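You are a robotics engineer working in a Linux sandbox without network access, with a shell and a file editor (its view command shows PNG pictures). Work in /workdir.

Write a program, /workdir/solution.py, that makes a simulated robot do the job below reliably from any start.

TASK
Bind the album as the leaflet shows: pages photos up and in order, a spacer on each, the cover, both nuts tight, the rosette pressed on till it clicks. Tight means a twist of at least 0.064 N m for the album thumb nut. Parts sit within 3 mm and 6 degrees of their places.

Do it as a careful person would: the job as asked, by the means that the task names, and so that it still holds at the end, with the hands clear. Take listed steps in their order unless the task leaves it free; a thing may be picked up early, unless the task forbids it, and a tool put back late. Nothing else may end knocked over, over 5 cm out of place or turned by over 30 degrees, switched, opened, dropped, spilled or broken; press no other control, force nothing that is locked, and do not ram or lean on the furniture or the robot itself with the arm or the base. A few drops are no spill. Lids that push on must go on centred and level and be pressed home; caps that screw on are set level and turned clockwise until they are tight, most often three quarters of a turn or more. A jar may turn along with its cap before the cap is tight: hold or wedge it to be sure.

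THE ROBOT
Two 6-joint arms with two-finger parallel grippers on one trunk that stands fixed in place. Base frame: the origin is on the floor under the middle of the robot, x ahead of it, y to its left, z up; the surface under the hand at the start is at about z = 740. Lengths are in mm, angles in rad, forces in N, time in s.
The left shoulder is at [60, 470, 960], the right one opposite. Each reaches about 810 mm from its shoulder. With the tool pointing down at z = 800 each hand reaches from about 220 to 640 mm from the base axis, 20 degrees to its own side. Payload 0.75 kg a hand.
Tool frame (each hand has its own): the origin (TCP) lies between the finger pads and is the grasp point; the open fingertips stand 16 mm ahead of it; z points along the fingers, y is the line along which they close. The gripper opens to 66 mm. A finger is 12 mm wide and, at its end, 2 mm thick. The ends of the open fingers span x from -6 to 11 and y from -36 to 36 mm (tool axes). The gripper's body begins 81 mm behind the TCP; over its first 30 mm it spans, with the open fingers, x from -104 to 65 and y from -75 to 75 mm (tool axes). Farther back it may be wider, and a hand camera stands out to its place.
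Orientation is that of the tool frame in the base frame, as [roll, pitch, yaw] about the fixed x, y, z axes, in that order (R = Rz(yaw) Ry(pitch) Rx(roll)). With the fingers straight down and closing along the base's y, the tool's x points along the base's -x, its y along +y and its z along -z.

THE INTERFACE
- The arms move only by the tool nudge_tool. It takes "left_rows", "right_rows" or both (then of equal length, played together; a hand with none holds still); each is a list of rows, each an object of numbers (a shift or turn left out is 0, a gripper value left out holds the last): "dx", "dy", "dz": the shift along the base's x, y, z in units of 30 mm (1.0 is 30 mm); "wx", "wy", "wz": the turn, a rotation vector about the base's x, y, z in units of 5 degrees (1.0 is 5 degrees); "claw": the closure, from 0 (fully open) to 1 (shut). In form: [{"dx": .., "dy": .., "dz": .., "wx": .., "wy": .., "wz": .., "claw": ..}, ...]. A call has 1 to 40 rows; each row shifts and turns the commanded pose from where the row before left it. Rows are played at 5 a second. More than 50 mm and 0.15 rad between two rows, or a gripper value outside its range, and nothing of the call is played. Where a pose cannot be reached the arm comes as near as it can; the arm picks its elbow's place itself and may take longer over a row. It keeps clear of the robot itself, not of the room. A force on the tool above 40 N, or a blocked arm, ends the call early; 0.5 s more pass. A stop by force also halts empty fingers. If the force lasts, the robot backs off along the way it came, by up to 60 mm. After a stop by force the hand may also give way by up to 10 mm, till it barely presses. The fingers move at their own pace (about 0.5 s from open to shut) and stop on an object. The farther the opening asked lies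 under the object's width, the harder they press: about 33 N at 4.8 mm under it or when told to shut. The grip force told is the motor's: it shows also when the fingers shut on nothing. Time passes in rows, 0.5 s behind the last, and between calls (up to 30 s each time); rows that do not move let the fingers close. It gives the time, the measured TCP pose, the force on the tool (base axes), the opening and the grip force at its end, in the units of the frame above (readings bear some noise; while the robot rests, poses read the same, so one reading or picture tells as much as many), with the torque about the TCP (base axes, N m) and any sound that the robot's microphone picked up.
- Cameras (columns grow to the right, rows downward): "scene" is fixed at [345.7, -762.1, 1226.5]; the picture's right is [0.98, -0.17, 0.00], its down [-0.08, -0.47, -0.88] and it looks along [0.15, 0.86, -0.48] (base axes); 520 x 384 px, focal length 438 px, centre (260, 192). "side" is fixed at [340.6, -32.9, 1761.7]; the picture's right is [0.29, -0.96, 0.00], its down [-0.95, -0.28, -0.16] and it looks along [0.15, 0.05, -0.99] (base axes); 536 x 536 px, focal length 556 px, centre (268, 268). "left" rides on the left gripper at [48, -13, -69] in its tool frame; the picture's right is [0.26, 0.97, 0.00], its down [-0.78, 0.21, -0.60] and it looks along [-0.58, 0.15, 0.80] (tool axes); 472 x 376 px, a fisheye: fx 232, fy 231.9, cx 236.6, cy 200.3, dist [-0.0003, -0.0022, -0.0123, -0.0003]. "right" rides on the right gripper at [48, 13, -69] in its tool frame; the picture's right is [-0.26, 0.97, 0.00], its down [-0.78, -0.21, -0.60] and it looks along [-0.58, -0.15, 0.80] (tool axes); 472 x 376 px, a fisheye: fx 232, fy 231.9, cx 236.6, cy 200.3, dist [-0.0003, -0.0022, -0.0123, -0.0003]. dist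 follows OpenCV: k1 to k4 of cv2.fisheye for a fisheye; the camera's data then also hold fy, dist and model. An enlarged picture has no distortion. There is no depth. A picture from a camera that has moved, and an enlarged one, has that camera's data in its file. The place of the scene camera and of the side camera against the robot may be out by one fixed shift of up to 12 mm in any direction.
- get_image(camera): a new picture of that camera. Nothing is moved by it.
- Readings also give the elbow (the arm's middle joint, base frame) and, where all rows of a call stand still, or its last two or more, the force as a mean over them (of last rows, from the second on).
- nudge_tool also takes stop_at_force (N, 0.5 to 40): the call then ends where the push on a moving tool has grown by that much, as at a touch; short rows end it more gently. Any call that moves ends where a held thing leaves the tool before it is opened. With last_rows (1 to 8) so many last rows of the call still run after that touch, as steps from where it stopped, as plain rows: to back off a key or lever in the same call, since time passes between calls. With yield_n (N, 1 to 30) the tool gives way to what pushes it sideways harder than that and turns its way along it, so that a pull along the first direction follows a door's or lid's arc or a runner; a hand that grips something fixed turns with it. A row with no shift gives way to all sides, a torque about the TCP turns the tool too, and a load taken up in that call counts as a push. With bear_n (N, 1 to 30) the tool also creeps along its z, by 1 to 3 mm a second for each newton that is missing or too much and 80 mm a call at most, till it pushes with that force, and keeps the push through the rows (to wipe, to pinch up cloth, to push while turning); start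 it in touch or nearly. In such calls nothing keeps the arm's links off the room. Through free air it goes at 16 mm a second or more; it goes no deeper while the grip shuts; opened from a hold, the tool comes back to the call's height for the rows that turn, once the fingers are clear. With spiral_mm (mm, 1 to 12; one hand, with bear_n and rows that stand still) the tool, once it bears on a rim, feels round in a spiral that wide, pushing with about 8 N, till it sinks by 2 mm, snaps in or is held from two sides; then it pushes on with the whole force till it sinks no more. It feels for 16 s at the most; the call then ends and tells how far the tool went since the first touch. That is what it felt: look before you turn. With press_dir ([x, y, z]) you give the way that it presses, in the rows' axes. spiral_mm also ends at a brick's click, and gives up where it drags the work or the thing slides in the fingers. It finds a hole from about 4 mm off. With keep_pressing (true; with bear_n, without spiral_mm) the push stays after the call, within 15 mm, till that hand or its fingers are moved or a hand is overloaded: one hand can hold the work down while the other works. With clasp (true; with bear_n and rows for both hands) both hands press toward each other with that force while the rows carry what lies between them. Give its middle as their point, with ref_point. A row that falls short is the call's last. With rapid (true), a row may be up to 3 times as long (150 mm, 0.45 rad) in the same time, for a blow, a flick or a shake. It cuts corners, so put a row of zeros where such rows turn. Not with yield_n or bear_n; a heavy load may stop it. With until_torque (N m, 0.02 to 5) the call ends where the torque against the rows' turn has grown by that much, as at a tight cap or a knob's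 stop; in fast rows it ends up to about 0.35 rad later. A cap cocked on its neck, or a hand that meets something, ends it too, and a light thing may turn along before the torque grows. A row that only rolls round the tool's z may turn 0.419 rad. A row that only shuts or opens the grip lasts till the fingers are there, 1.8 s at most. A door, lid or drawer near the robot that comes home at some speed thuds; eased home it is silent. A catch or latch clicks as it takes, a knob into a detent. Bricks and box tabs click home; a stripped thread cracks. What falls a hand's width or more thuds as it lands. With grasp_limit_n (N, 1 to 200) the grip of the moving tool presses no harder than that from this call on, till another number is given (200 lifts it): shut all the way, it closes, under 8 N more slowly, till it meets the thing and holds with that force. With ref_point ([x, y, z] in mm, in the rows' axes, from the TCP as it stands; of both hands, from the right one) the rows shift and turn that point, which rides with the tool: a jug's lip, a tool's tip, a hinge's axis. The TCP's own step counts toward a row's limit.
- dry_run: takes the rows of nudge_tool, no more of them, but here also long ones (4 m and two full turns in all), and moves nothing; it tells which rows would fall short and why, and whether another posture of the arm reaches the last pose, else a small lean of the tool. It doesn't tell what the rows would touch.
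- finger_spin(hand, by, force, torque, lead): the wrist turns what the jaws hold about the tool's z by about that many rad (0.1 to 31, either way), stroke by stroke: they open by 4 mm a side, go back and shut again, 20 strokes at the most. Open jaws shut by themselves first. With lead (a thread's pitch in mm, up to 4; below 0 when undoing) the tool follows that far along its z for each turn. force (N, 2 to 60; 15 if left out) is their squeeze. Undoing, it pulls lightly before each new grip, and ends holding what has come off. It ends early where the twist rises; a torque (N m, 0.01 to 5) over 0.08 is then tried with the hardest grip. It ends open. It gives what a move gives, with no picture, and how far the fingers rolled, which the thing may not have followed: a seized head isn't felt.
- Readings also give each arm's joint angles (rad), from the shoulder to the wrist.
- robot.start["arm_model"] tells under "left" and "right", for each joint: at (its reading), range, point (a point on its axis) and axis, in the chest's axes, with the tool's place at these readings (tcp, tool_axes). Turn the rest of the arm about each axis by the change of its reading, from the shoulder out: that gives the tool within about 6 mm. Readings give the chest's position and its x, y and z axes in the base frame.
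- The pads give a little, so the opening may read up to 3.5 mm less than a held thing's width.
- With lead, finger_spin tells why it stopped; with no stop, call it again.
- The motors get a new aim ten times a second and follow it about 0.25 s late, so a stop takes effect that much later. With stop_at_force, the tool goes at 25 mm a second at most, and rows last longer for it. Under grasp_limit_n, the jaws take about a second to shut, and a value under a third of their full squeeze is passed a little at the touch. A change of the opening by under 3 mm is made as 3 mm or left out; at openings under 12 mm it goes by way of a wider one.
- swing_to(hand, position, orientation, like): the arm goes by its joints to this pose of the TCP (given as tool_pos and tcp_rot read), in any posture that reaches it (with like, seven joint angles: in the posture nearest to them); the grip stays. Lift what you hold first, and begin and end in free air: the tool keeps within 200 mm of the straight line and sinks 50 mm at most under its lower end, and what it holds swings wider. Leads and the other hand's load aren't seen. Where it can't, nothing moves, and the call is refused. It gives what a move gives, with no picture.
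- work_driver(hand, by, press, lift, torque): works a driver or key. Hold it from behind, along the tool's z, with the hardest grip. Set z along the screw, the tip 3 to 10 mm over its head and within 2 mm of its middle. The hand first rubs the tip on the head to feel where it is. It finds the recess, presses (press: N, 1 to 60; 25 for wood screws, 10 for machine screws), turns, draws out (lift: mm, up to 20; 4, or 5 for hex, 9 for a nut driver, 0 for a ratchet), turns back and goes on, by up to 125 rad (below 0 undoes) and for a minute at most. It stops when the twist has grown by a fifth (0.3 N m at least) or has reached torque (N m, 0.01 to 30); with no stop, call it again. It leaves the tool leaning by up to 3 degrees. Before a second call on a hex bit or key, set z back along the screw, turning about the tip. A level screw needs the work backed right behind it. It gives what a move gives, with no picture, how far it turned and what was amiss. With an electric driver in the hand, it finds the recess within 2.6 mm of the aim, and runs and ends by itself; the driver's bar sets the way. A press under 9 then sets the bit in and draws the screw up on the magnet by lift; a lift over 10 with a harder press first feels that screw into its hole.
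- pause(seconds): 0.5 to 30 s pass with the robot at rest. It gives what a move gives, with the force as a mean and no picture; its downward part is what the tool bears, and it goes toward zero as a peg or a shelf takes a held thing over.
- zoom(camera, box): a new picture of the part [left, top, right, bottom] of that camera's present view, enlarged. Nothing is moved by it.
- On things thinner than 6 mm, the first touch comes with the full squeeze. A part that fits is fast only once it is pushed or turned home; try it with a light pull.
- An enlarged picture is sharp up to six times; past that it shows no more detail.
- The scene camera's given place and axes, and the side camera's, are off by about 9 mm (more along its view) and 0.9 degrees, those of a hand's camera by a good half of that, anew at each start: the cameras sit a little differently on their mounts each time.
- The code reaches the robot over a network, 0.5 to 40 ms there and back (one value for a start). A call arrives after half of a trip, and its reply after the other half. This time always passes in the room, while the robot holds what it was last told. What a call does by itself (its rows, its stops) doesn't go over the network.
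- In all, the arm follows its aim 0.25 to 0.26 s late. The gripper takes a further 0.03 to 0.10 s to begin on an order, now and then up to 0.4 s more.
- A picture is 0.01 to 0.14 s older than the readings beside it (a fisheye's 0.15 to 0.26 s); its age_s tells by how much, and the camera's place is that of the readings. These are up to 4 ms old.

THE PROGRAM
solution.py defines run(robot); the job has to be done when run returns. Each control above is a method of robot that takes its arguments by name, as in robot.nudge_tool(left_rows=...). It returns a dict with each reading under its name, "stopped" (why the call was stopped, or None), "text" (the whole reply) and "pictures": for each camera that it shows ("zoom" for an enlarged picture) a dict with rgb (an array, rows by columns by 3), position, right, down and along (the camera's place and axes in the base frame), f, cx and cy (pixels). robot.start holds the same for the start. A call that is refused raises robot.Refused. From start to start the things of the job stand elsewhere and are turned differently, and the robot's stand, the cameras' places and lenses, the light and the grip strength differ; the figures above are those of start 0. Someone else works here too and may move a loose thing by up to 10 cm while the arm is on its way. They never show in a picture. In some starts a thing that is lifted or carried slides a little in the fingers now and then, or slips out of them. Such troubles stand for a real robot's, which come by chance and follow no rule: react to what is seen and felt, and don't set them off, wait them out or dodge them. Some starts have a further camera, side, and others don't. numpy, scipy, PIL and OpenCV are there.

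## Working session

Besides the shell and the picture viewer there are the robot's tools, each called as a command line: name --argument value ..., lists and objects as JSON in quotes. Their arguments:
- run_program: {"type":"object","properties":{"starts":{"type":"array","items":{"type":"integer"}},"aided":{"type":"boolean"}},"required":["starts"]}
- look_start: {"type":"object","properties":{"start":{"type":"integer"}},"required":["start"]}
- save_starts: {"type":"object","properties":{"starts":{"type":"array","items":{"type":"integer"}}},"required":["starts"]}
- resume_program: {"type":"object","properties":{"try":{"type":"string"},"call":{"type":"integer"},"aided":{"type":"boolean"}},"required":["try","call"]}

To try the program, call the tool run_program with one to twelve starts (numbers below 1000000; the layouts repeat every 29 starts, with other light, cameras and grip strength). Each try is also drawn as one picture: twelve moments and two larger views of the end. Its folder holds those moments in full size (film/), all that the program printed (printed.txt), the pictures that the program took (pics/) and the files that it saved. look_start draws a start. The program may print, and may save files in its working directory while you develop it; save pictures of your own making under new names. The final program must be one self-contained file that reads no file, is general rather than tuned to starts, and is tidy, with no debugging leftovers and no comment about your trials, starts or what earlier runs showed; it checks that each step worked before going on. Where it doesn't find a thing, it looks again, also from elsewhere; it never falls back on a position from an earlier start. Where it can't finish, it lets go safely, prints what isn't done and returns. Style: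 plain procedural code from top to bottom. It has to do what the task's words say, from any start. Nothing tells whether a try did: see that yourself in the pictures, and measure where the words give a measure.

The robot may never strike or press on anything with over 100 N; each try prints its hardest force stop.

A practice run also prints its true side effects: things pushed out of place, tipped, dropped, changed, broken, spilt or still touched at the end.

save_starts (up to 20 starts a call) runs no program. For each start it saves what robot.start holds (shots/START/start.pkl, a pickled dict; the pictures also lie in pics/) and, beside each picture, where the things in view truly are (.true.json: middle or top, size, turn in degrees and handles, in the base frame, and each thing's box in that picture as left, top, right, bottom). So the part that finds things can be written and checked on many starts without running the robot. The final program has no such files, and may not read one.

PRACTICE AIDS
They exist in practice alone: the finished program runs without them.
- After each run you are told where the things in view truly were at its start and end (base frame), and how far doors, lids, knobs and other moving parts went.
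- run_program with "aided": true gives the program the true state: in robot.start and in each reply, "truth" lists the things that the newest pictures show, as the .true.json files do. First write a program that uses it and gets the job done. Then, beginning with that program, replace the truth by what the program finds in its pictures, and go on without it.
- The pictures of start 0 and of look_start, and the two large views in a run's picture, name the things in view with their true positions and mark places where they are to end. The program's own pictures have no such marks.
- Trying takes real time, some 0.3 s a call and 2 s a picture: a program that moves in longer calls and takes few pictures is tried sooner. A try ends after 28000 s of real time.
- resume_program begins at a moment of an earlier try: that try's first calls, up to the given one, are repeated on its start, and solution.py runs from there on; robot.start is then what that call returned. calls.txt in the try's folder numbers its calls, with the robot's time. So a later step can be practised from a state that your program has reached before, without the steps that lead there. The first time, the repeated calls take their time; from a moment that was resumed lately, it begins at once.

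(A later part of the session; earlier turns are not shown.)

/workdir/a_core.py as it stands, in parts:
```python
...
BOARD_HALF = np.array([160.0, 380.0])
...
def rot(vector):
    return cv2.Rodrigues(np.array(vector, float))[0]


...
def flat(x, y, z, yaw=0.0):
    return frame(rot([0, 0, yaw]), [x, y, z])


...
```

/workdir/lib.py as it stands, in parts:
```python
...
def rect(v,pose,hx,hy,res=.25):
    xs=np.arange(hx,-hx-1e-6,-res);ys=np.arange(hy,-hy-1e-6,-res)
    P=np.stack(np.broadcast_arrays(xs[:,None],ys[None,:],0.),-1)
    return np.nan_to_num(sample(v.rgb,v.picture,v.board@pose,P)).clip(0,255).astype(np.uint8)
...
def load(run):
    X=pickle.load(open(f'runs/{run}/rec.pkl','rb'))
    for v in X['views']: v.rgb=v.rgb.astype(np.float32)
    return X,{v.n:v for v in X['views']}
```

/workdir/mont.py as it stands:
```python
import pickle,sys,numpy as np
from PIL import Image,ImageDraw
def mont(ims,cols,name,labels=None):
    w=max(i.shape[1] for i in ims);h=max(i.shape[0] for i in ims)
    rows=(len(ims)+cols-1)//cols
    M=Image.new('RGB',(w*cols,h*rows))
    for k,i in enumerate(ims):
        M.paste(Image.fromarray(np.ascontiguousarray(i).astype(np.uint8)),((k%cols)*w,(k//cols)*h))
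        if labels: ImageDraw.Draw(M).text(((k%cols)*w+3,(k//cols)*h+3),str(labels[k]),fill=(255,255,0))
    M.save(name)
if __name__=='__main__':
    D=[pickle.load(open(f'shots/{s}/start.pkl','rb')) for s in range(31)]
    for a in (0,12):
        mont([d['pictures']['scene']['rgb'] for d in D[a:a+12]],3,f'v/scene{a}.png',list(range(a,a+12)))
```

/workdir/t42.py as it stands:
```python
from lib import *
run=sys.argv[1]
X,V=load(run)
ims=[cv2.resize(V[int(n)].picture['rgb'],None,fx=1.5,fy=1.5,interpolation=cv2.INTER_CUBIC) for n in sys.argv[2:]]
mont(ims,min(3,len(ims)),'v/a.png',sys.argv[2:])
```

```bash
cd /workdir && f=runs/037_start13/printed.txt; n=$(grep -n "CHECKPOINT stack_up front" $f | cut -d: -f1); tail -n +$n $f | cut -c1-200 | grep -v "shut\|tight?" | head -120
```

```text
CHECKPOINT stack_up front cover call 413 real 1619
  plan nut 10.7 right [36, 0, 0, -2.5] 15.0 None hind 0.0
  sight nut 1.0 [ 0.3 -0.4  1.2 -1.6 -3.3  0. ]
  pick nut [ 0.9 -0.1  0.5 -3.7 -2.2 -3.2] [ 0.7  0.   0.4 -2.3 -2.1 -2. ] 17.2
  INJECTED DROP nut stack 31.0 [-11. -22.  47.]
  LOOK FOR nut [-64. -21.  53.]
  found nut False 1.0 [-43.  -48.2   3. ] [-67.  -22.5  31. ] [0. 2.] T [-150 -390    0] y-58 t0 | T [-67 -23  36] y36 t0 |
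  plan nut 10.7 right [36, 0, 0, -2.5] 0.0 None hind 0.0
  sight nut 1.0 [ 0.4 -0.   0.2  3.3 -9.6  0. ]
  pick nut [-0.3  0.4  0.2  1.7 -0.2  4.5] [-0.3  0.3 -0.1  2.4  0.5  4.7] 17.2
  hold 1.0 [-0.1  0.1 -0.  -0.7  1.1 -0. ] 17.2
  post 0.93 [0.2 0.2 0. ] 19
  above [-0.5 -1.7 11.9 -3.6  3.6 -2.9]
  above [ 0.  -0.   5.  -2.8  0.1 -0.6]
  hold 1.0 [ 0.  -0.  -0.   0.7  0.5 -0. ] 17.2
  hold 1.0 [-2.  -0.  -0.   0.5  0.3 -0. ] 17.0
  in [-0.  -0.6  0.   5.3 -1.9 -0.8]
  started [-1.29  2.23 -2.78] [544 -30 788] -30 0 | [504 -50 765] -90 0 |
  nut 1.0 [ 0.4 -0.1] 34.8 [-553.    50.3] [544 -30 788] -30 0 | [504 -50 765] -90 0 |
  nut 1.0 [0.5 0.3] 34.2 [-552.8   50.8] [545 -30 788] 33 0 | [505 -50 765] -90 0 |
  nut 1.0 [0.2 0.6] 33.4 [-552.8   50.9] [545 -29 787] 91 0 | [505 -49 765] -90 0 |
  nut 1.0 [-0.1 -0.3] 33.0 [-552.7   50.7] [545 -30 786] 152 0 | [505 -49 765] -90 0 |
  nut 1.0 [-0.4  0.1] 32.0 [-552.9   50.8] [545 -29 786] -149 0 | [505 -49 765] -90 0 |
  nut 1.0 [0.1 0. ] 31.0 [-552.7   50.1] [545 -29 785] -90 0 | [505 -49 765] -90 0 |
  nut 1.0 [-0.4 -0.3] 30.6 [-552.6   49.9] [544 -29 784] 91 0 | [504 -49 765] -90 0 |
  nut 1.0 [0.4 0.1] 30.3 [-552.5   49.4] [545 -29 784] -89 0 | [505 -49 765] -90 0 |
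  nut 1.0 [0.5 0.2] 29.9 [-552.1   50.2] [545 -29 784] 115 0 | [505 -49 765] -90 0 |
  nut 1.0 [-0.6 -0.7] 29.8 [-552.2   49.3] [544 -29 783] 21 0 | [504 -49 765] -90 0 |
  nut 1.0 [-0.1  0.1] 29.9 [-552.    49.7] [544 -29 783] 21 0 | [504 -49 765] -90 0 |
  nut 1.0 [ 0.1 -0.1] 29.6 [-551.7   49.3] [544 -29 783] 21 0 | [503 -48 765] -90 0 |
  nut 1.0 [-0.   0.1] 29.8 [-551.3   49.4] [543 -29 783] 21 0 | [503 -48 765] -90 0 |
CHECKPOINT screw_on nut call 615 real 4178
  plan nut 13.4 right [31, 0, 0, -2.5] -22.0 (array([-125.,  -70.,    0.]), np.float64(0.0)) hind 0.0
  sight nut 0.95 [ 3.5 -2.9 -1.   2.6 12.4  0. ]
  pick nut [-3.8 -2.  -3.5 -8.4 28.6 -6.7] [-4.3 -1.6 -3.7 -9.3 29.4 -6.5] 17.2
  release [-0.7  0.7  1.2 -1.9  4.7  2.5]
  plan nut 7.3 right [25, 0, 0, -2.5] 0.0 None hind 0.0
  sight nut 1.0 [-1.1  0.8  1.3 -0.8 -0.5  0. ]
  pick nut [-0.5  0.5 -0.6 -3.4  2.1  6.1] [-0.6 -0.1 -0.8 -4.1  2.8  0.1] 17.2
  INJECTED DROP nut stack 31.0 [-64.  -5.  54.]
  LOOK FOR nut [-118.   -4.   60.]
  found nut False 1.0 [-142.    -4.1   -1. ] [-141.9   -4.2    0. ] [-0.  0.] T [-143   -3    6] y-45 t180 | T [-16  20  37] y111 t0 |
  plan nut 7.3 right [36, 0, 0, -2.5] -0.0 None hind 0.0
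  sight nut 1.0 [  1.1   2.8 -13.8 -10.7   1.5  -0. ]
  pick nut [ 0.8  0.2  0.9 -4.8  2.2 -4. ] [-0.4 -0.   0.2 -6.4  4.  -5.4] 17.0
  hold 0.84 [-0.9 -0.  -0.1 -0.4  2.1 -0. ] 17.0
  post 0.94 [0.4 0.4 0. ] 27
  above [  2.1  -1.9  12.5  -3.2  -1.1 -11. ]
  above [-2.   0.7  5.8  2.6  3.9  8.3]
  hold 0.58 [-0.3 -0.  -0.  -0.3  0.7 -0. ] 17.0
  hold 0.74 [ 0.3  0.5 -0.1 -0.2  1.8 -0. ] 17.0
  in [-0.9  1.2 -0.6 -4.2  0.1  4.3]
  started [-0.59  1.9  -1.33] [465 -31 789] -168 179 | [544 -28 783] 21 0 | [504 -48 765] -90 0 |
  locate right 259 0.81 0.18 [ 1.2 -4.2  0.6 -9.5  0.1 -4.8]
  nut 0.65 [ 2.1 -4.5] 28.1 [-550.2   47.8] [467 -34 786] -167 141 | [544 -28 783] 21 0 | [504 -48 765] -90 0 |
  LOOK FOR nut [-93.  16.  41.]
  fallen? 226.25 [4.2 4.3] 0.03 [-0.66  0.75] [-0.   2.4]
  fallen? 227.875 [4.2 4.3] 0.01 [-0.79  0.62] [-0.   2.5]
  fallen? 226.5625 [4.2 4.3] 0.01 [-0.76  0.65] [-0.6  2. ]
  found nut True 1.0 [-90.7  11.5  18.1] [-91.7  11.6  31. ] [-0.  1.] T [-92  14  40] y-77 t141 | T [-15  20  37] y111 t0 |
  plan nut 7.3 right [25, 0, 0, -2.5] -0.0 None hind 0.0
  fallen? 241.5 [4.3 4.5] 0.06 [ 0.88 -0.48] [0.2 2.2]
  sight nut 0.78 [ 1.1 -0.4  5.1 -2.2 -4.9  0. ]
  sight nut 0.75 [ 1.  -0.1  2.6  2.6 -3.3  0. ]
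  sight nut 0.7 [ 0.8 -0.2  2.   0.6 -2.4  0. ]
  sight nut 0.57 [ 0.4  0.6 -2.7  0.5 -3.4  0. ]
  LOOK FOR nut [-90.  14.  60.]
  fallen? 232.5625 [4.2 4.4] 0.02 [ 0.93 -0.37] [-0.1  1.7]
  fallen? 232.75 [4.2 4.4] 0.02 [ 0.93 -0.36] [-0.8  2.2]
  fallen? 232.8125 [4.2 4.4] 0.02 [ 0.93 -0.38] [0.6 2.7]
  found nut True 1.0 [-91.3  12.   22. ] [-91.7  11.6  31. ] [-0.  1.] T [-92  14  40] y-77 t141 | T [-15  20  37] y111 t0 |
  plan nut 7.3 right [25, 0, 0, -2.5] -0.0 None hind 0.0
  fallen? 235.5625 [4.3 4.4] 0.01 [-0.69  0.72] [0.1 2.2]
  sight nut 0.78 [ 0.1  1.1 -4.1 -4.6 -4.   0. ]
  sight nut 0.75 [ 0.7 -0.1  2.1  6.6 -1.3  0. ]
  sight nut 0.75 [ 0.9 -0.3  3.   3.5 -0.3  0. ]
  sight nut 0.75 [ 1.1 -0.6  6.  -2.1 -1.3  0. ]
  LOOK FOR nut [-89.  12.  69.]
  fallen? 231.75 [4.2 4.4] 0.02 [ 0.96 -0.29] [ 0.2 -0.1]
  fallen? 231.75 [4.2 4.4] 0.02 [ 0.94 -0.34] [0.7 2. ]
  fallen? 230.5 [4.2 4.4] 0.01 [ 0.94 -0.35] [-0.2  1.8]
  found nut True 0.98 [-91.2  11.9  33.4] [-91.1  12.   31. ] [-0.  1.] T [-92  14  40] y-77 t141 | T [-15  20  37] y111 t0 |
  plan nut 7.3 right [25, 0, 0, -2.5] -0.0 None hind 0.0
  SHOVE 1.5 right 0 [-110.3   12.    35.4] [-93.3  12.   35.4] 0.0
  fallen? 241.4375 [4.2 4.5] 0.01 [ 0.63 -0.77] [-0.5  1.6]
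  sight nut 0.75 [-0.1  1.3 -4.6 -9.6 -4.9  0. ]
  sight nut 0.7 [ 1.  -0.9  6.4 -2.8  0.7  0. ]
  sight nut 0.65 [ 0.2 -0.6  2.5  3.6 -1.5  0. ]
  sight nut 0.65 [ 0.2 -0.6  2.5  3.6 -1.5  0. ]
  at start [ 0.8 -0.   0.1 -9.   4.5 -6.5]
  at end [-0.5 -0.3 -1.2 -2.  -0.  -3.8]
  LOOK FOR nut [-97.  11.  97.]
  found nut True 0.95 [-79.9  17.5  21.2] [-81.5  16.3  31. ] [-0.  1.] T [-81  18  36] y-76 t179 | T [-15  20  37] y111 t0 |
  plan nut 7.3 right [25, 0, 0, -2.5] -0.0 None hind 0.0
  fallen? 182.1875 [3.3 4.6] 0.14 [ 0.87 -0.49] [2.1 0.1]
  plan nut 0.1 left [31, 0, 0, -2] -29.0 None hind 0.0
  fallen? 237.625 [4.3 4.4] 0.02 [-1.    0.05] [-1.3  1.4]
  sight nut 0.78 [-0.9  0.3 -4.9  6.7  2.6 -0. ]
  LOOK FOR nut [-80.  15.  60.]
  found nut False 1.0 [-66.4  50.1  -0.4] [-83.3  10.   31. ] [0. 0.] T [-81  18  36] y-76 t179 | T [-15  20  37] y111 t0 |
  plan nut 7.4 right [25, 0, 0, -2.5] -7.0 None hind 0.0
  fallen? 223.1875 [3.9 4.6] 0.04 [1.   0.04] [2.8 7.3]
  sight nut 0.8 [  2.6   6.6  -2.7 -10.1   1.7  -0. ]
  sight nut 0.8 [  2.6   6.1  -0.  -19.5   0.5  -0. ]
  sight nut 0.8 [ 2.5  7.1 -5.3 -1.9  3.  -0. ]
  sight nut 0.56 [-1.3  1.8  0.6 -0.5 -1.6  0. ]
  LOOK FOR nut [-82.  10.  69.]
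  found nut True 1.0 [-78.6  21.5   1.4] [-80.9  17.8  31. ] [0. 0.] T [-81  18  36] y-76 t179 | T [-15  20  37] y111 t0 |
  plan nut 7.3 right [25, 0, 0, -2.5] 0.0 None hind 0.0
  fallen? 187.5625 [3.6 4.2] 0.03 [-0.84  0.54] [ 1.1 -1.1]
  sight nut 0.82 [ 0.6 -1.3 -2.  -7.2 -0.2 -0. ]
  pick nut [ 0.2  0.6  1.5  9.2 -7.6  8.5] [ 0.3  0.9  1.2 11.3 -8.3  9.7] 17.0
  hold 0.52 [-0.3  1.8 -0.  -0.3 -0.6 -0. ] 17.0
  post 0.93 [0.8 0.6 0. ] 28
  above [ 1.4 -0.6 12.3 -3.1 -2.1 -2.2]
  above [-2.4 -0.7  3.9 -2.3  7.6  3. ]
  hold 0.52 [ 0.2  0.1 -0.  -0.1 -0.6 -0. ] 17.0
  hold 0.52 [-0.  -0.2 -0.  -0.1 -0.6 -0. ] 17.0
  in [ 1.3  0.2 -0.3 -1.3 -7.4 -3.3]
  started [ 3.09  0.58 -1.76] [466 -31 789] 156 179 | [544 -28 783] 21 0 | [504 -48 765] -90 0 |
```

```bash
cd /workdir && f=runs/037_start13/printed.txt; n=$(grep -n "CHECKPOINT stack_up front" $f | cut -d: -f1); tail -n +$n $f | cut -c1-200 | grep -v "tight?\|fallen" | tail -n 90 | grep -v "^   shut" ; ls runs/037_start13; cat runs/037_start13/*.txt | tail -0
```

```text
  nut 1.0 [0.1 0.1] 35.3 [-548.2   53.9] [462 -30 787] 44 0 | [542 -30 783] 21 0 | [502 -50 765] -90 0 |
  nut 1.0 [-0.1 -0.3] 34.5 [-546.8   55.5] [460 -31 786] 96 0 | [540 -31 783] 21 0 | [500 -51 765] -90 0 |
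  nut 1.0 [-0.   0.4] 34.0 [-545.5   58.3] [459 -32 785] 141 0 | [539 -32 783] 21 0 | [499 -52 765] -90 0 |
  nut 1.0 [ 0.  -0.2] 33.5 [-544.1   60.1] [458 -34 785] -89 0 | [538 -33 783] 21 0 | [498 -53 765] -90 0 |
  nut 1.0 [-0.   0.1] 33.0 [-543.5   61.7] [457 -35 784] 117 0 | [537 -34 783] 21 0 | [497 -54 765] -90 0 |
  nut 1.0 [0.1 0.1] 32.9 [-542.4   62.6] [456 -35 784] -39 0 | [536 -35 783] 21 0 | [496 -55 765] -90 0 |
  nut 1.0 [-0.2 -0.6] 32.5 [-541.8   63.8] [455 -37 784] 165 0 | [535 -36 783] 22 0 | [495 -56 765] -89 0 |
  nut 1.0 [-0.   0.4] 31.7 [-540.5   65.7] [454 -37 783] 25 0 | [534 -37 783] 21 0 | [494 -57 765] -90 0 |
  nut 1.0 [0.  0.1] 32.2 [-538.9   68.5] [452 -38 783] 25 0 | [532 -37 783] 22 0 | [493 -58 765] -89 0 |
  nut 1.0 [-0.2 -0.1] 32.1 [-537.    71.9] [451 -40 783] 25 0 | [531 -39 783] 22 0 | [491 -60 765] -89 0 |
  nut 1.0 [-0.2  0.1] 32.0 [-536.1   73.4] [449 -42 783] 26 0 | [529 -40 783] 22 0 | [489 -61 765] -89 0 |
  nut 1.0 [ 0.1 -0.1] 31.8 [-535.2   74.4] [448 -43 783] 26 0 | [528 -42 783] 22 0 | [488 -62 765] -89 0 |
  nut 1.0 [0. 0.] 32.0 [-533.7   76. ] [447 -44 783] 26 0 | [527 -43 783] 22 0 | [487 -63 765] -89 0 |
CHECKPOINT screw_on nut call 1051 real 7199
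  plan rosette 0.0 right [31, 0, 0, -1.5] -0.0 None hind 0.0
  sight rosette 0.98 [ -0.4   0.7  -1.8 -11.   31.9  -0. ]
  pick rosette [ 0.5  0.1  0.9 -1.1  4.   1.2] [ 0.6 -0.6  0.9 -2.4  3.1 -4.9] 0.5
  plan rosette 0.0 right [31, 0, 0, -1.5] -0.0 None hind 0.0
  sight rosette 0.9 [ -0.2  -1.5  -2.7 -10.5 -24.9   0. ]
  pick rosette [-0.4  0.8  1.1  1.7 -3.1  8.2] [-1.5  0.   0.3 -0.5  2.8  5. ] 0.0
  plan rosette 0.0 right [31, 0, 0, -1.5] -0.0 None hind 0.0
  SHOVE 2.3 right 0 [  28.7 -167.6    1.2] [  28.7 -138.6    1.2] -45.0
  sight rosette 0.98 [ 0.5  0.4 -0.1 12.2 34.1  0. ]
  at start [ 0.1 -0.7 -0.1 -4.7 11.6 -8.8]
  at end [ 0.  -0.9  0.7 -2.   0.9 -0.1]
  LOOK FOR rosette [  28. -145.   70.]
  found rosette True 1.0 [-0.7 17.2 22.3] [ 0.1  7.9 31. ] [0. 4.] T [ 119 -307    6] y257 t0 |
  plan rosette 0.5 right [36, 0, 0, -1.5] -15.0 None hind 0.3
  sight rosette 0.95 [ -0.4  -2.9  -2.5  18.8 -18.9  -0. ]
  pick rosette [  0.7   0.8   1.6  16.5 -15.6  14.1] [-0.2 -5.6 -3.  -1.6 -0.2  7.1] 14.2
  plan rosette 1.5 left [39, 0, 0, -1.5] -37.0 None hind 0.0
  sight rosette 0.77 [ -0.4   1.3   1.4 -28.7   4.4  -0. ]
  LOOK FOR rosette [ 1.  2. 71.]
  found rosette True 1.0 [ 106.2 -296.7    4.9] [ 109.1 -305.4    0. ] [0. 4.] T [ 119 -308    6] y257 t0 |
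  plan rosette 0.0 right [31, 0, 0, -1.5] 0.0 None hind 0.0
  sight rosette 1.0 [ 2.1 -4.4  1.7 25.1  9.2  0. ]
  pick rosette [0.6 0.4 0.4 0.4 8.3 0.8] [ 0.6 -0.1  0.3 -1.8  7.7 -2.2] 28.8
  INJECTED DROP rosette stack 31.0 [ 112. -183.   19.]
  LOOK FOR rosette [  58. -184.   24.]
  found rosette False 1.0 [  56.6 -181.7    3.9] [  56.7 -181.4    0. ] [0. 3.] T [  61 -181   10] y256 t17 |
  plan rosette 0.0 right [31, 0, 0, -1.5] 0.0 None hind 0.0
  sight rosette 1.0 [ 0.2 -0.7  1.7 -5.3 27.7 -0. ]
  pick rosette [-0.6  0.7 -1.1  0.2  4.3  6.6] [-0.4  0.  -1.1  0.8  3.   0.2] 29.0
  hold 0.97 [ 0.  -0.2 -0.   4.2  3.4 -0. ] 29.0
  stud 0.89 [0.4 0.  5. ]
  above [ 1.2 -0.2 13.5  1.  -1.9  1.1]
  above [-0.6  1.1  5.9  2.1  0.3  0.3]
  hold 0.98 [-0.   0.1 -0.   2.3  2.8 -0. ] 29.0
  hold 0.97 [-0.  -0.   0.   5.6  0.9 -0. ] 29.0
  in [ 0.5 -1.7 -6.2  0.1  3.9 -4.5]
  touch [ 0.8  0.7  2.2 -0.5  0.1  1.9]
   [call 1142 nudge_tool] heard: snap
  press 8 [4.4, 2.0, 9.8] [ -0.2  -0.1   0.6  23.4  18.7 -26. ] [446 -45 783] 26 0 | [526 -43 783] 22 0 | [486 -73 782] 162 0 | [487 -64 765] -89 0 |
  sight rosette 1.0 [-1.   0.   3.8 -9.   9.8 -0. ]
CHECKPOINT press_on rosette call 1147 real 7447
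The album is bound.
calls 1151 real 7452 18:22 20:26 
........................................................................................................................................................................................................
calls.txt
film
film.png
pics
printed.txt
rec.pkl
solution.py
states.pkl
```

```bash
cd /workdir && cat > t73.py <<'E'
from lib import *
run=sys.argv[1]
X,V=load(run)
for v in X['views']:
    s=[(f[0],[ (p[:3,3].round().astype(int).tolist(),round(q,2)) for p,q in f[3][:2]]) for f in v.fits if f[0] in sys.argv[2].split(',') and f[3]]
    if s and int(sys.argv[3])<=v.n<=int(sys.argv[4]): print(v.n,v.arm,v.tip[:3,3].round(),s)
E
python3 t73.py 037_start3 nut,rosette 0 70; python3 t73.py 037_start3 nut 611 740;  python3 t73.py 037_start13 rosette 0 1200
```

```text
25 left [-178.  261.  160.] [('nut', [([-88, 235, 2], np.float64(1.0)), ([-59, 324, -1], np.float64(1.0))]), ('rosette', [([24, 231, 1], np.float64(1.0)), ([29, 260, -1], np.float64(1.0))])]
28 left [-16. 231. 160.] [('nut', [([35, 150, -1], np.float64(1.0))]), ('rosette', [([29, 261, 0], np.float64(1.0)), ([121, 261, 1], np.float64(1.0))])]
33 right [-171.  -53.  163.] [('rosette', [([29, -140, 0], np.float64(0.98)), ([92, -139, 1], np.float64(0.59))])]
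36 right [-175. -293.  158.] [('nut', [([37, -347, 1], np.float64(1.0))])]
39 right [ -15. -283.  157.] [('nut', [([37, -347, 1], np.float64(1.0))])]
50 left [-260.  115.  162.] [('nut', [([-121, -27, 0], np.float64(1.0)), ([-134, 134, 1], np.float64(1.0))])]
611 right [-6. 21. 37.] [('nut', [([-15, 20, 31], np.float64(1.0)), ([-15, 20, 31], np.float64(1.0))])]
618 left [-119.  -27.   32.] [('nut', [([-117, -28, 3], np.float64(0.67))])]
622 left [-119.  -26.   89.] [('nut', [([5, 25, 5], np.float64(1.0))]), ('nut', [([-14, 19, 31], np.float64(1.0)), ([-7, 21, 23], np.float64(1.0))])]
625 left [-119.  -27.  139.] [('nut', [([1, 24, 3], np.float64(1.0)), ([156, -10, 0], 0)]), ('nut', [([-15, 19, 34], np.float64(1.0)), ([-8, 21, 23], np.float64(1.0))])]
636 right [-134.  -55.  159.] [('nut', [([5, 32, 2], np.float64(1.0))])]
642 right [  22. -284.  156.] [('nut', [([-158, -255, 0], np.float64(0.54)), ([-158, -236, 0], np.float64(0.5))])]
645 right [-237. -121.  157.] [('nut', [([18, 41, 0], np.float64(0.88)), ([-155, -377, 0], 0)])]
653 left [-226.  120.  160.] [('nut', [([12, 3, 2], np.float64(1.0))])]
658 right [-16. -63. 156.] [('nut', [([-13, 32, 2], np.float64(1.0))])]
666 left [-20. 276. 148.] [('nut', [([-12, -20, 1], np.float64(1.0))])]
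671 right [-172.  -10.  151.] [('nut', [([12, 26, 1], np.float64(1.0))])]
677 right [ -13. -240.  146.] [('nut', [([-11, 62, -1], np.float64(0.79)), ([157, -317, 0], np.float64(0.54))])]
688 left [-261.  159.  150.] [('nut', [([19, -3, 1], np.float64(1.0))])]
693 right [-51. -21. 148.] [('nut', [([-9, 27, 6], np.float64(1.0))])]
698 left [-144.  258.  129.] [('nut', [([-17, 22, 34], np.float64(1.0)), ([-4, 1, 19], np.float64(1.0))])]
706 right [-138.  -51.  128.] [('nut', [([-15, 18, 31], np.float64(1.0)), ([-6, 24, 20], np.float64(1.0))])]
723 left [-225.  119.  130.] [('nut', [([-16, 20, 33], np.float64(1.0)), ([-2, 12, 20], np.float64(1.0))])]
25 left [-176.  300.  161.] [('rosette', [([24, 232, 2], np.float64(1.0)), ([29, 261, -1], np.float64(1.0))])]
28 left [-14. 278. 161.] [('rosette', [([122, 262, -1], np.float64(1.0))])]
33 right [-172.    1.  161.] [('rosette', [([29, -139, 0], np.float64(1.0)), ([24, 231, 0], np.float64(1.0))])]
1056 right [  33. -143.   31.] [('rosette', [([29, -139, -2], np.float64(0.98))])]
1064 right [  30. -139.   37.] [('rosette', [([29, -140, -3], np.float64(0.9))])]
1072 right [  29. -167.   65.] [('rosette', [([29, -140, 0], np.float64(0.98))])]
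1084 right [  28. -144.   89.] [('rosette', [([-45, 47, 0], np.float64(0.82)), ([-1, 43, 0], np.float64(0.9))]), ('rosette', [([-1, 17, 22], np.float64(1.0)), ([-4, 39, 6], np.float64(0.98))])]
1087 right [ 2.  9. 60.] [('rosette', [([0, 5, 29], np.float64(0.95))])]
1097 left [ 1.  2. 71.] [('rosette', [([-1, 6, 32], np.float64(0.77))])]
1101 left [ 0.  3. 89.] [('rosette', [([-90, 16, 0], np.float64(0.73)), ([-45, 21, 0], np.float64(0.67))]), ('rosette', [([106, -297, 5], np.float64(1.0)), ([97, -274, 17], np.float64(1.0))])]
1106 right [ 111. -305.   28.] [('rosette', [([111, -310, 2], np.float64(1.0)), ([111, -310, 0], np.float64(1.0))])]
1120 right [  59. -184.   90.] [('rosette', [([57, -182, 4], np.float64(1.0))])]
1123 right [  58. -182.   27.] [('rosette', [([57, -182, 2], np.float64(1.0)), ([57, -182, 2], np.float64(1.0))])]
1130 right [-85.  -7.  59.] [('rosette', [([-86, -7, 54], np.float64(0.97))])]
1134 right [-54.  -7.  48.] [('rosette', [([-56, -7, 43], np.float64(0.98))])]
1136 right [-53. -10.  36.] [('rosette', [([-55, -11, 31], np.float64(0.97))])]
1147 right [-52.  -8.  59.] [('rosette', [([-56, -9, 35], np.float64(1.0)), ([-56, -9, 33], np.float64(1.0))])]
```

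```bash
cd /workdir && cat > t74.py <<'E'
from lib import *
X,V=load('037_start13'); X3,V3=load('037_start3')
ims=[cv2.resize(v.picture['rgb'],None,fx=1.4,fy=1.4,interpolation=cv2.INTER_CUBIC) for v in (V[33],V[1056],V[1087],V3[50],V3[618],V3[36])]
mont(ims,3,'v/a.png',['13:33','1056','1087','3:50','618','36'])
print([ (v.n,v.tip[:3,3].round().tolist()) for v in X3['views'] if v.n<60 or v.n>620])
E
python3 t74.py
```

```text
[(6, [-137.0, -109.0, 181.0]), (18, [-139.0, 100.0, 184.0]), (25, [-178.0, 261.0, 160.0]), (28, [-16.0, 231.0, 160.0]), (33, [-171.0, -53.0, 163.0]), (36, [-175.0, -293.0, 158.0]), (39, [-15.0, -283.0, 157.0]), (42, [-275.0, -125.0, 158.0]), (45, [-256.0, -341.0, 159.0]), (50, [-260.0, 115.0, 162.0]), (53, [-64.0, 9.0, 61.0]), (56, [59.0, 248.0, 28.0]), (622, [-119.0, -26.0, 89.0]), (625, [-119.0, -27.0, 139.0]), (628, [-146.0, 258.0, 158.0]), (631, [14.0, 235.0, 160.0]), (636, [-134.0, -55.0, 159.0]), (639, [-139.0, -291.0, 158.0]), (642, [22.0, -284.0, 156.0]), (645, [-237.0, -121.0, 157.0]), (648, [-219.0, -340.0, 158.0]), (653, [-226.0, 120.0, 160.0]), (658, [-16.0, -63.0, 156.0]), (663, [-178.0, 297.0, 150.0]), (666, [-20.0, 276.0, 148.0]), (671, [-172.0, -10.0, 151.0]), (674, [-172.0, -250.0, 149.0]), (677, [-13.0, -240.0, 146.0]), (680, [-273.0, -80.0, 149.0]), (683, [-253.0, -299.0, 149.0]), (688, [-261.0, 159.0, 150.0]), (693, [-51.0, -21.0, 148.0]), (698, [-144.0, 258.0, 129.0]), (701, [15.0, 236.0, 128.0]), (706, [-138.0, -51.0, 128.0]), (709, [-138.0, -288.0, 128.0]), (712, [23.0, -280.0, 128.0]), (715, [-237.0, -120.0, 130.0]), (718, [-218.0, -339.0, 129.0]), (723, [-225.0, 119.0, 130.0]), (728, [-15.0, -61.0, 127.0])]
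```

View /workdir/v/a.png

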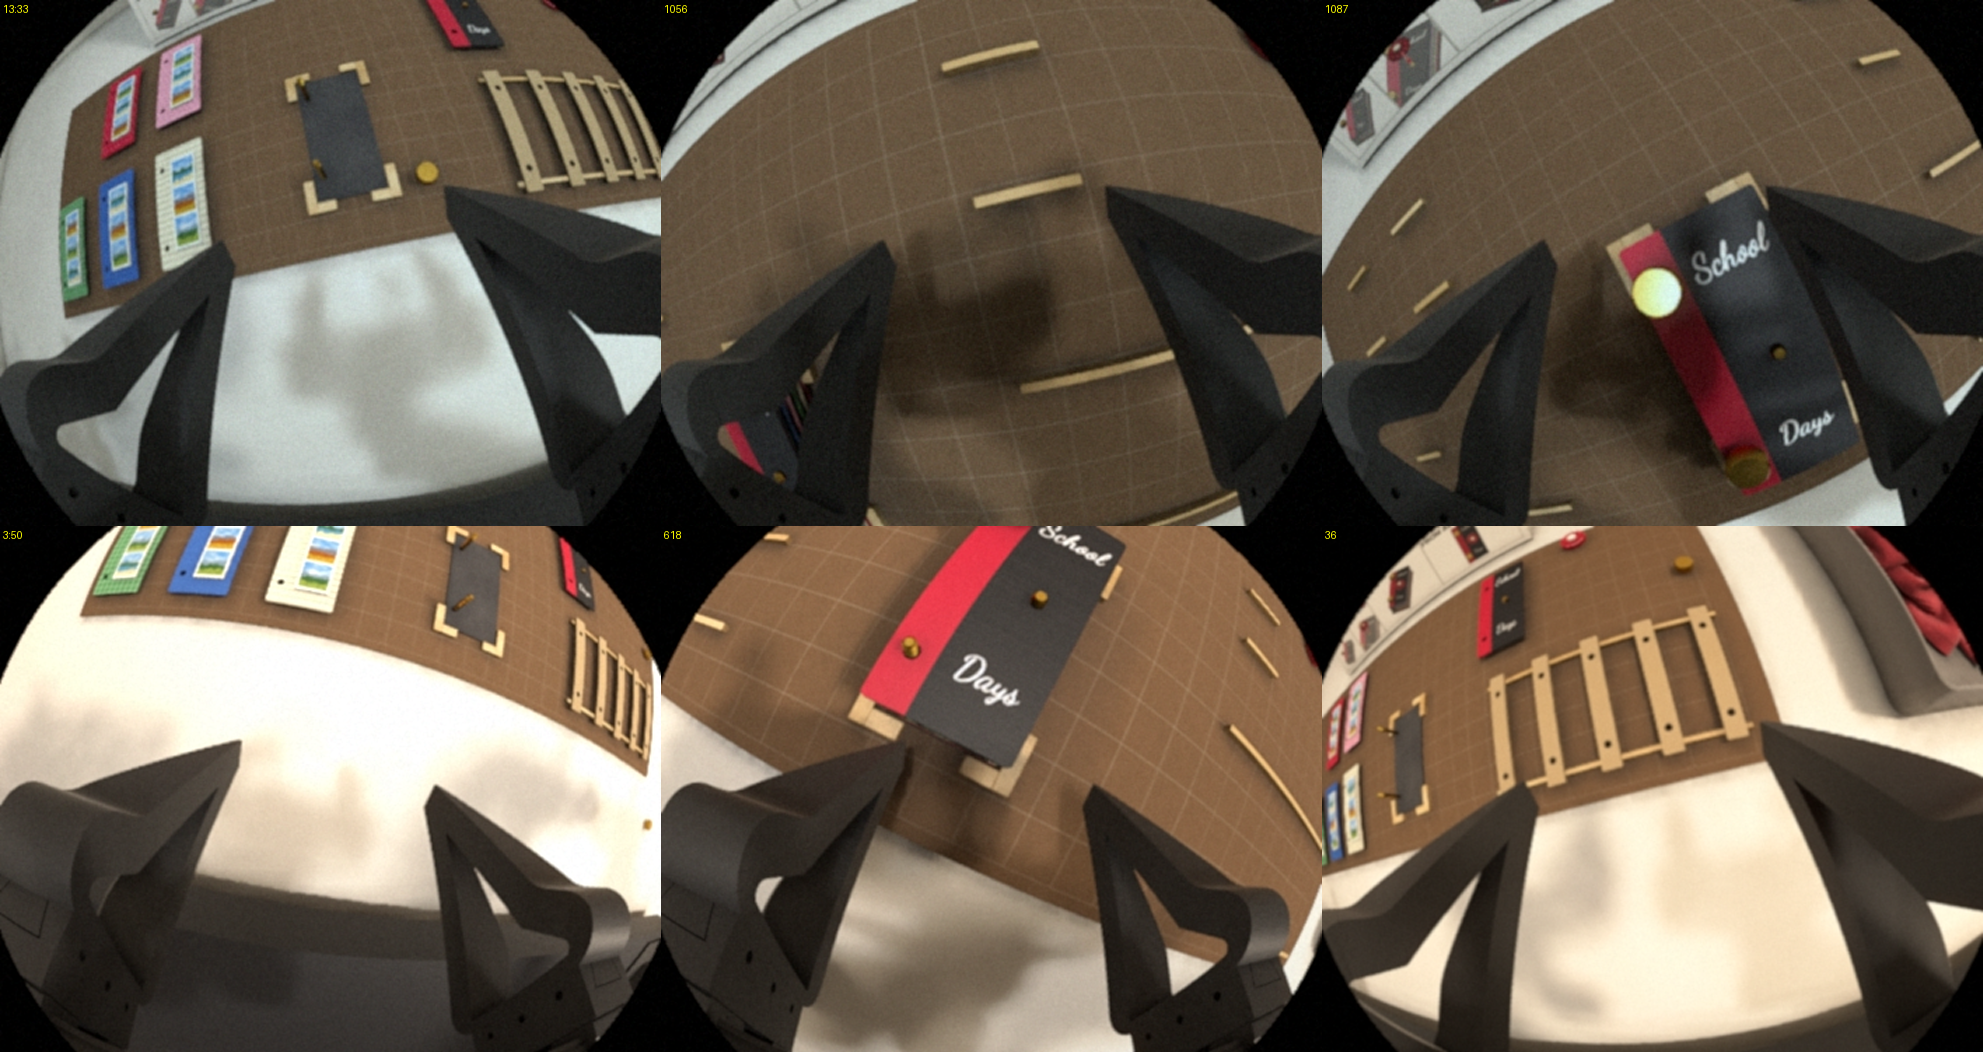

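```bash
cd /workdir && python3 t42.py 037_start3 45 648 683 718 639 42
```

```text
(no output)
```

View /workdir/v/a.png

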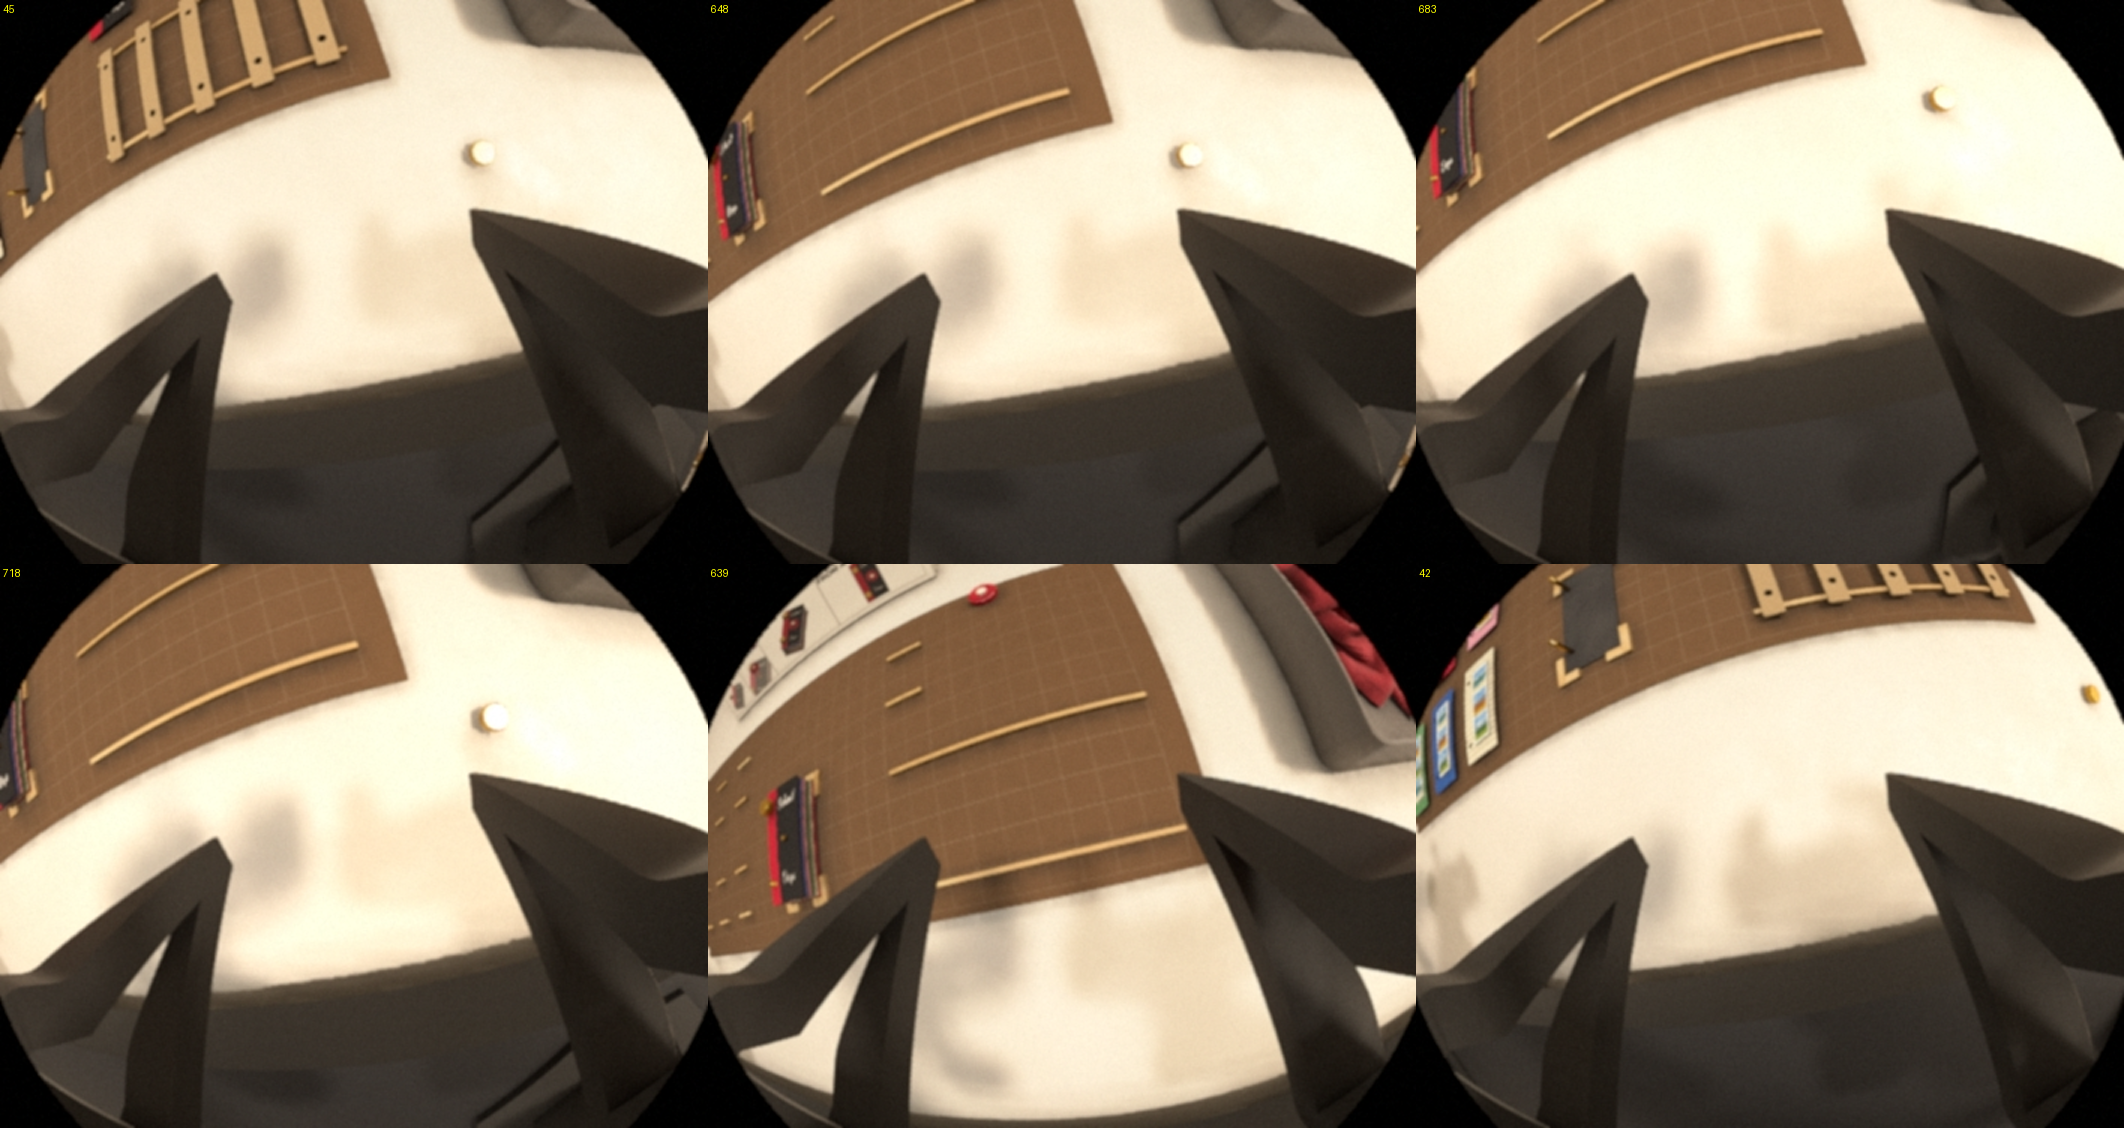

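```bash
cd /workdir && cat > t75.py <<'E'
# dataset of views with truth of nuts/rosette in board frame
from lib import *
import glob
out=[]
for run in sorted(glob.glob('runs/037_*')):
    X,V=load(run[5:]); R=X['rec']; n=0
    c=None
    for v in X['views']:
        T=R[v.n-1][2].get('truth',[])
        for t in T:
            if 'board' in t['name']: c=np.array(t['centre'],float); cy=t['yaw']
        if c is None or not v.locked: continue
        things=[(('nut' if 'nut' in t['name'] else 'rosette'),rot([0,0,-np.radians(cy+90)])@(np.array(t['centre'])-[c[0],c[1],746]),t['tilt']) for t in T if 'nut' in t['name'] or 'rosette' in t['name']]
        v.truth=things; v.run=run[9:]; v.opening=R[v.n-1][2][v.arm+'_opening']; v.all=T; v.c=c
        v.fits=None; v.rgb=v.rgb.astype(np.float16); out.append(v); n+=1
    print(run,n,c,[t['name'] for t in T][:3])
pickle.dump(out,open('rounds.pkl','wb'))
print([t for t in out[5].all][:3])
E
python3 t75.py; ls -la rounds.pkl; nproc; free -g | head -2
```

```text
2
               total        used        free      shared  buff/cache   available
Mem:               3           0           2           0           1           3Traceback (most recent call last):
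  File "/workdir/t75.py", line 14, in <module>
    v.truth=things; v.run=run[9:]; v.opening=R[v.n-1][2][v.arm+'_opening']; v.all=T; v.c=c
                                             ~~~~~~~~~~~^^^^^^^^^^^^^^^^^^
KeyError: 'right_opening'
ls: cannot access 'rounds.pkl': No such file or directory
```

```bash
cd /workdir && mkdir -p ds && cat > t75.py <<'E'
# dataset of views with truth of nuts/rosette in board frame
from lib import *
import glob
for run in sorted(glob.glob('runs/037_*')):
    X=pickle.load(open(run+'/rec.pkl','rb')); R=X['rec']; out=[]
    c=None
    for v in X['views']:
        T=R[v.n-1][2].get('truth',[])
        for t in T:
            if 'board' in t['name']: c=np.array(t['centre'],float); cy=t['yaw']
        if c is None or not v.locked: continue
        things=[(('nut' if 'nut' in t['name'] else 'rosette'),rot([0,0,-np.radians(cy+90)])@(np.array(t['centre'])-[c[0],c[1],746]),t['tilt']) for t in T if 'nut' in t['name'] or 'rosette' in t['name']]
        v.truth=things; v.run=run[9:]; v.opening=[r[2][v.arm+'_opening'] for r in R[:v.n] if v.arm+'_opening' in r[2]][-1]; v.all=T; v.c=c
        v.fits=None; out.append(v)
    print(run,len(out),c)
    pickle.dump(out,open('ds/%s.pkl'%run[9:],'wb'))
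print(out[5].all)
E
python3 t75.py; ls -la ds
```

```text
runs/037_start0 132 [552.  54. 746.]
runs/037_start13 221 [542. -62. 746.]
runs/037_start23 174 [551.   5. 746.]
runs/037_start27 148 [548.  56. 746.]
runs/037_start3 142 [525.  -1. 746.]
runs/037_start5 162 [607.   3. 746.]
runs/037_start6 114 [560.  50. 746.]
runs/037_start8 143 [553. 102. 746.]
runs/037_start9 90 [560.  50. 746.]
[{'name': 'red album page', 'centre': [635.0, 295.0, 755.0], 'size': [56.0, 120.0, 5.0], 'yaw': -90.0, 'tilt': 0, 'foot_top_z': [753.0, 758.0]}, {'name': 'spacer strip', 'centre': [480.0, -100.0, 754.0], 'size': [16.0, 120.0, 3.0], 'yaw': -90.0, 'tilt': 0, 'foot_top_z': [753.0, 756.0]}, {'name': 'cream album page', 'centre': [480.0, 205.0, 755.0], 'size': [56.0, 120.0, 5.0], 'yaw': -90.0, 'tilt': 0, 'foot_top_z': [753.0, 758.0]}, {'name': 'spacer strip', 'centre': [480.0, -148.0, 754.0], 'size': [16.0, 120.0, 3.0], 'yaw': -90.0, 'tilt': 0, 'foot_top_z': [753.0, 756.0]}, {'name': 'green album page', 'centre': [480.0, 385.0, 755.0], 'size': [56.0, 120.0, 5.0], 'yaw': -90.0, 'tilt': 0, 'foot_top_z': [753.0, 758.0]}, {'name': 'spacer strip', 'centre': [480.0, -196.0, 754.0], 'size': [16.0, 120.0, 3.0], 'yaw': -90.0, 'tilt': 0, 'foot_top_z': [753.0, 756.0]}, {'name': 'pink album page', 'centre': [635.0, 205.0, 755.0], 'size': [56.0, 120.0, 5.0], 'yaw': -90.0, 'tilt': 0, 'foot_top_z': [753.0, 758.0]}, {'name': 'spacer strip', 'centre': [480.0, -244.0, 754.0], 'size': [16.0, 120.0, 3.0], 'yaw': -90.0, 'tilt': 0, 'foot_top_z': [753.0, 756.0]}, {'name': 'blue album page', 'centre': [480.0, 295.0, 755.0], 'size': [56.0, 120.0, 5.0], 'yaw': -90.0, 'tilt': 0, 'foot_top_z': [753.0, 758.0]}, {'name': 'spacer strip', 'centre': [480.0, -292.0, 754.0], 'size': [16.0, 120.0, 3.0], 'yaw': -90.0, 'tilt':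 0, 'foot_top_z': [753.0, 756.0]}, {'name': 'album front cover', 'centre': [635.0, -105.0, 757.0], 'size': [58.0, 122.0, 8.0], 'yaw': -90.0, 'tilt': 0, 'foot_top_z': [753.0, 761.0]}, {'name': 'album thumb nut', 'centre': [581.0, -293.0, 752.0], 'size': [18.0, 18.0, 12.0], 'yaw': -75.0, 'tilt': 0, 'foot_top_z': [746.0, 757.0]}, {'name': 'album thumb nut', 'centre': [434.0, -36.0, 752.0], 'size': [18.0, 18.0, 12.0], 'yaw': -159.0, 'tilt': 0, 'foot_top_z': [746.0, 757.0]}, {'name': 'red rosette', 'centre': [679.0, -253.0, 752.0], 'size': [30.0, 30.0, 12.0], 'yaw': -21.0, 'tilt': 0, 'foot_top_z': [746.0, 758.0]}, {'name': 'album back cover', 'centre': [505.0, 50.0, 765.0], 'size': [58.0, 122.0, 38.0], 'yaw': -90.0, 'tilt': 0, 'foot_top_z': [746.0, 784.0]}, {'name': 'grey basket', 'centre': [560.0, -550.0, 780.0], 'size': [300.0, 230.0, 80.0], 'yaw': 180.0, 'tilt': 0, 'foot_top_z': [740.0, 820.0]}]
total 2072892
drwxr-xr-x 2 agent agent      4096 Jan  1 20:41 .
drwxr-xr-x 9 agent agent      4096 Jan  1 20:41 ..
-rw-r--r-- 1 agent agent 211298408 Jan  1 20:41 start0.pkl
-rw-r--r-- 1 agent agent 353764885 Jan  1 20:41 start13.pkl
-rw-r--r-- 1 agent agent 278530284 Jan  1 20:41 start23.pkl
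-rw-r--r-- 1 agent agent 236911600 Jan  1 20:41 start27.pkl
-rw-r--r-- 1 agent agent 227305906 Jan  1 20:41 start3.pkl
-rw-r--r-- 1 agent agent 259321050 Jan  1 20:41 start5.pkl
-rw-r--r-- 1 agent agent 182485186 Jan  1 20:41 start6.pkl
-rw-r--r-- 1 agent agent 228906883 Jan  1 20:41 start8.pkl
-rw-r--r-- 1 agent agent 144067080 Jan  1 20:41 start9.pkl
```

```bash
cd /workdir && cat > t76.py <<'E'
from lib import *
ims=[];lab=[]
for run in ('start3','start13','start23','start27','start5','start6','start8','start0'):
    for v in pickle.load(open('ds/%s.pkl'%run,'rb')):
        v.rgb=v.rgb.astype(np.float32)
        for name,p,tilt in v.truth:
            if name=='nut' and p[2]<3 and (abs(p[:2])>BOARD_HALF).any():
                I=rect(v,flat(p[0],p[1],p[2]+5.7),24,24,.4)
                if (I.sum(2)==0).mean()>.5: continue
                r,g,b=np.moveaxis(I.astype(float),-1,0)
                y=np.clip(((2*g-r-b)/(g+40))/.24*255,0,255).astype(np.uint8)
                y2=np.clip(np.log((g+10)/(b+10))/.5*255,0,255).astype(np.uint8)
                ims.append(np.vstack([I,np.dstack([y]*3),np.dstack([y2]*3)]));lab.append('%s %d'%(run[5:],v.n))
print(len(ims))
mont(ims[:48],16,'v/a.png',lab)
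E
python3 t76.py
```

```text
167
```

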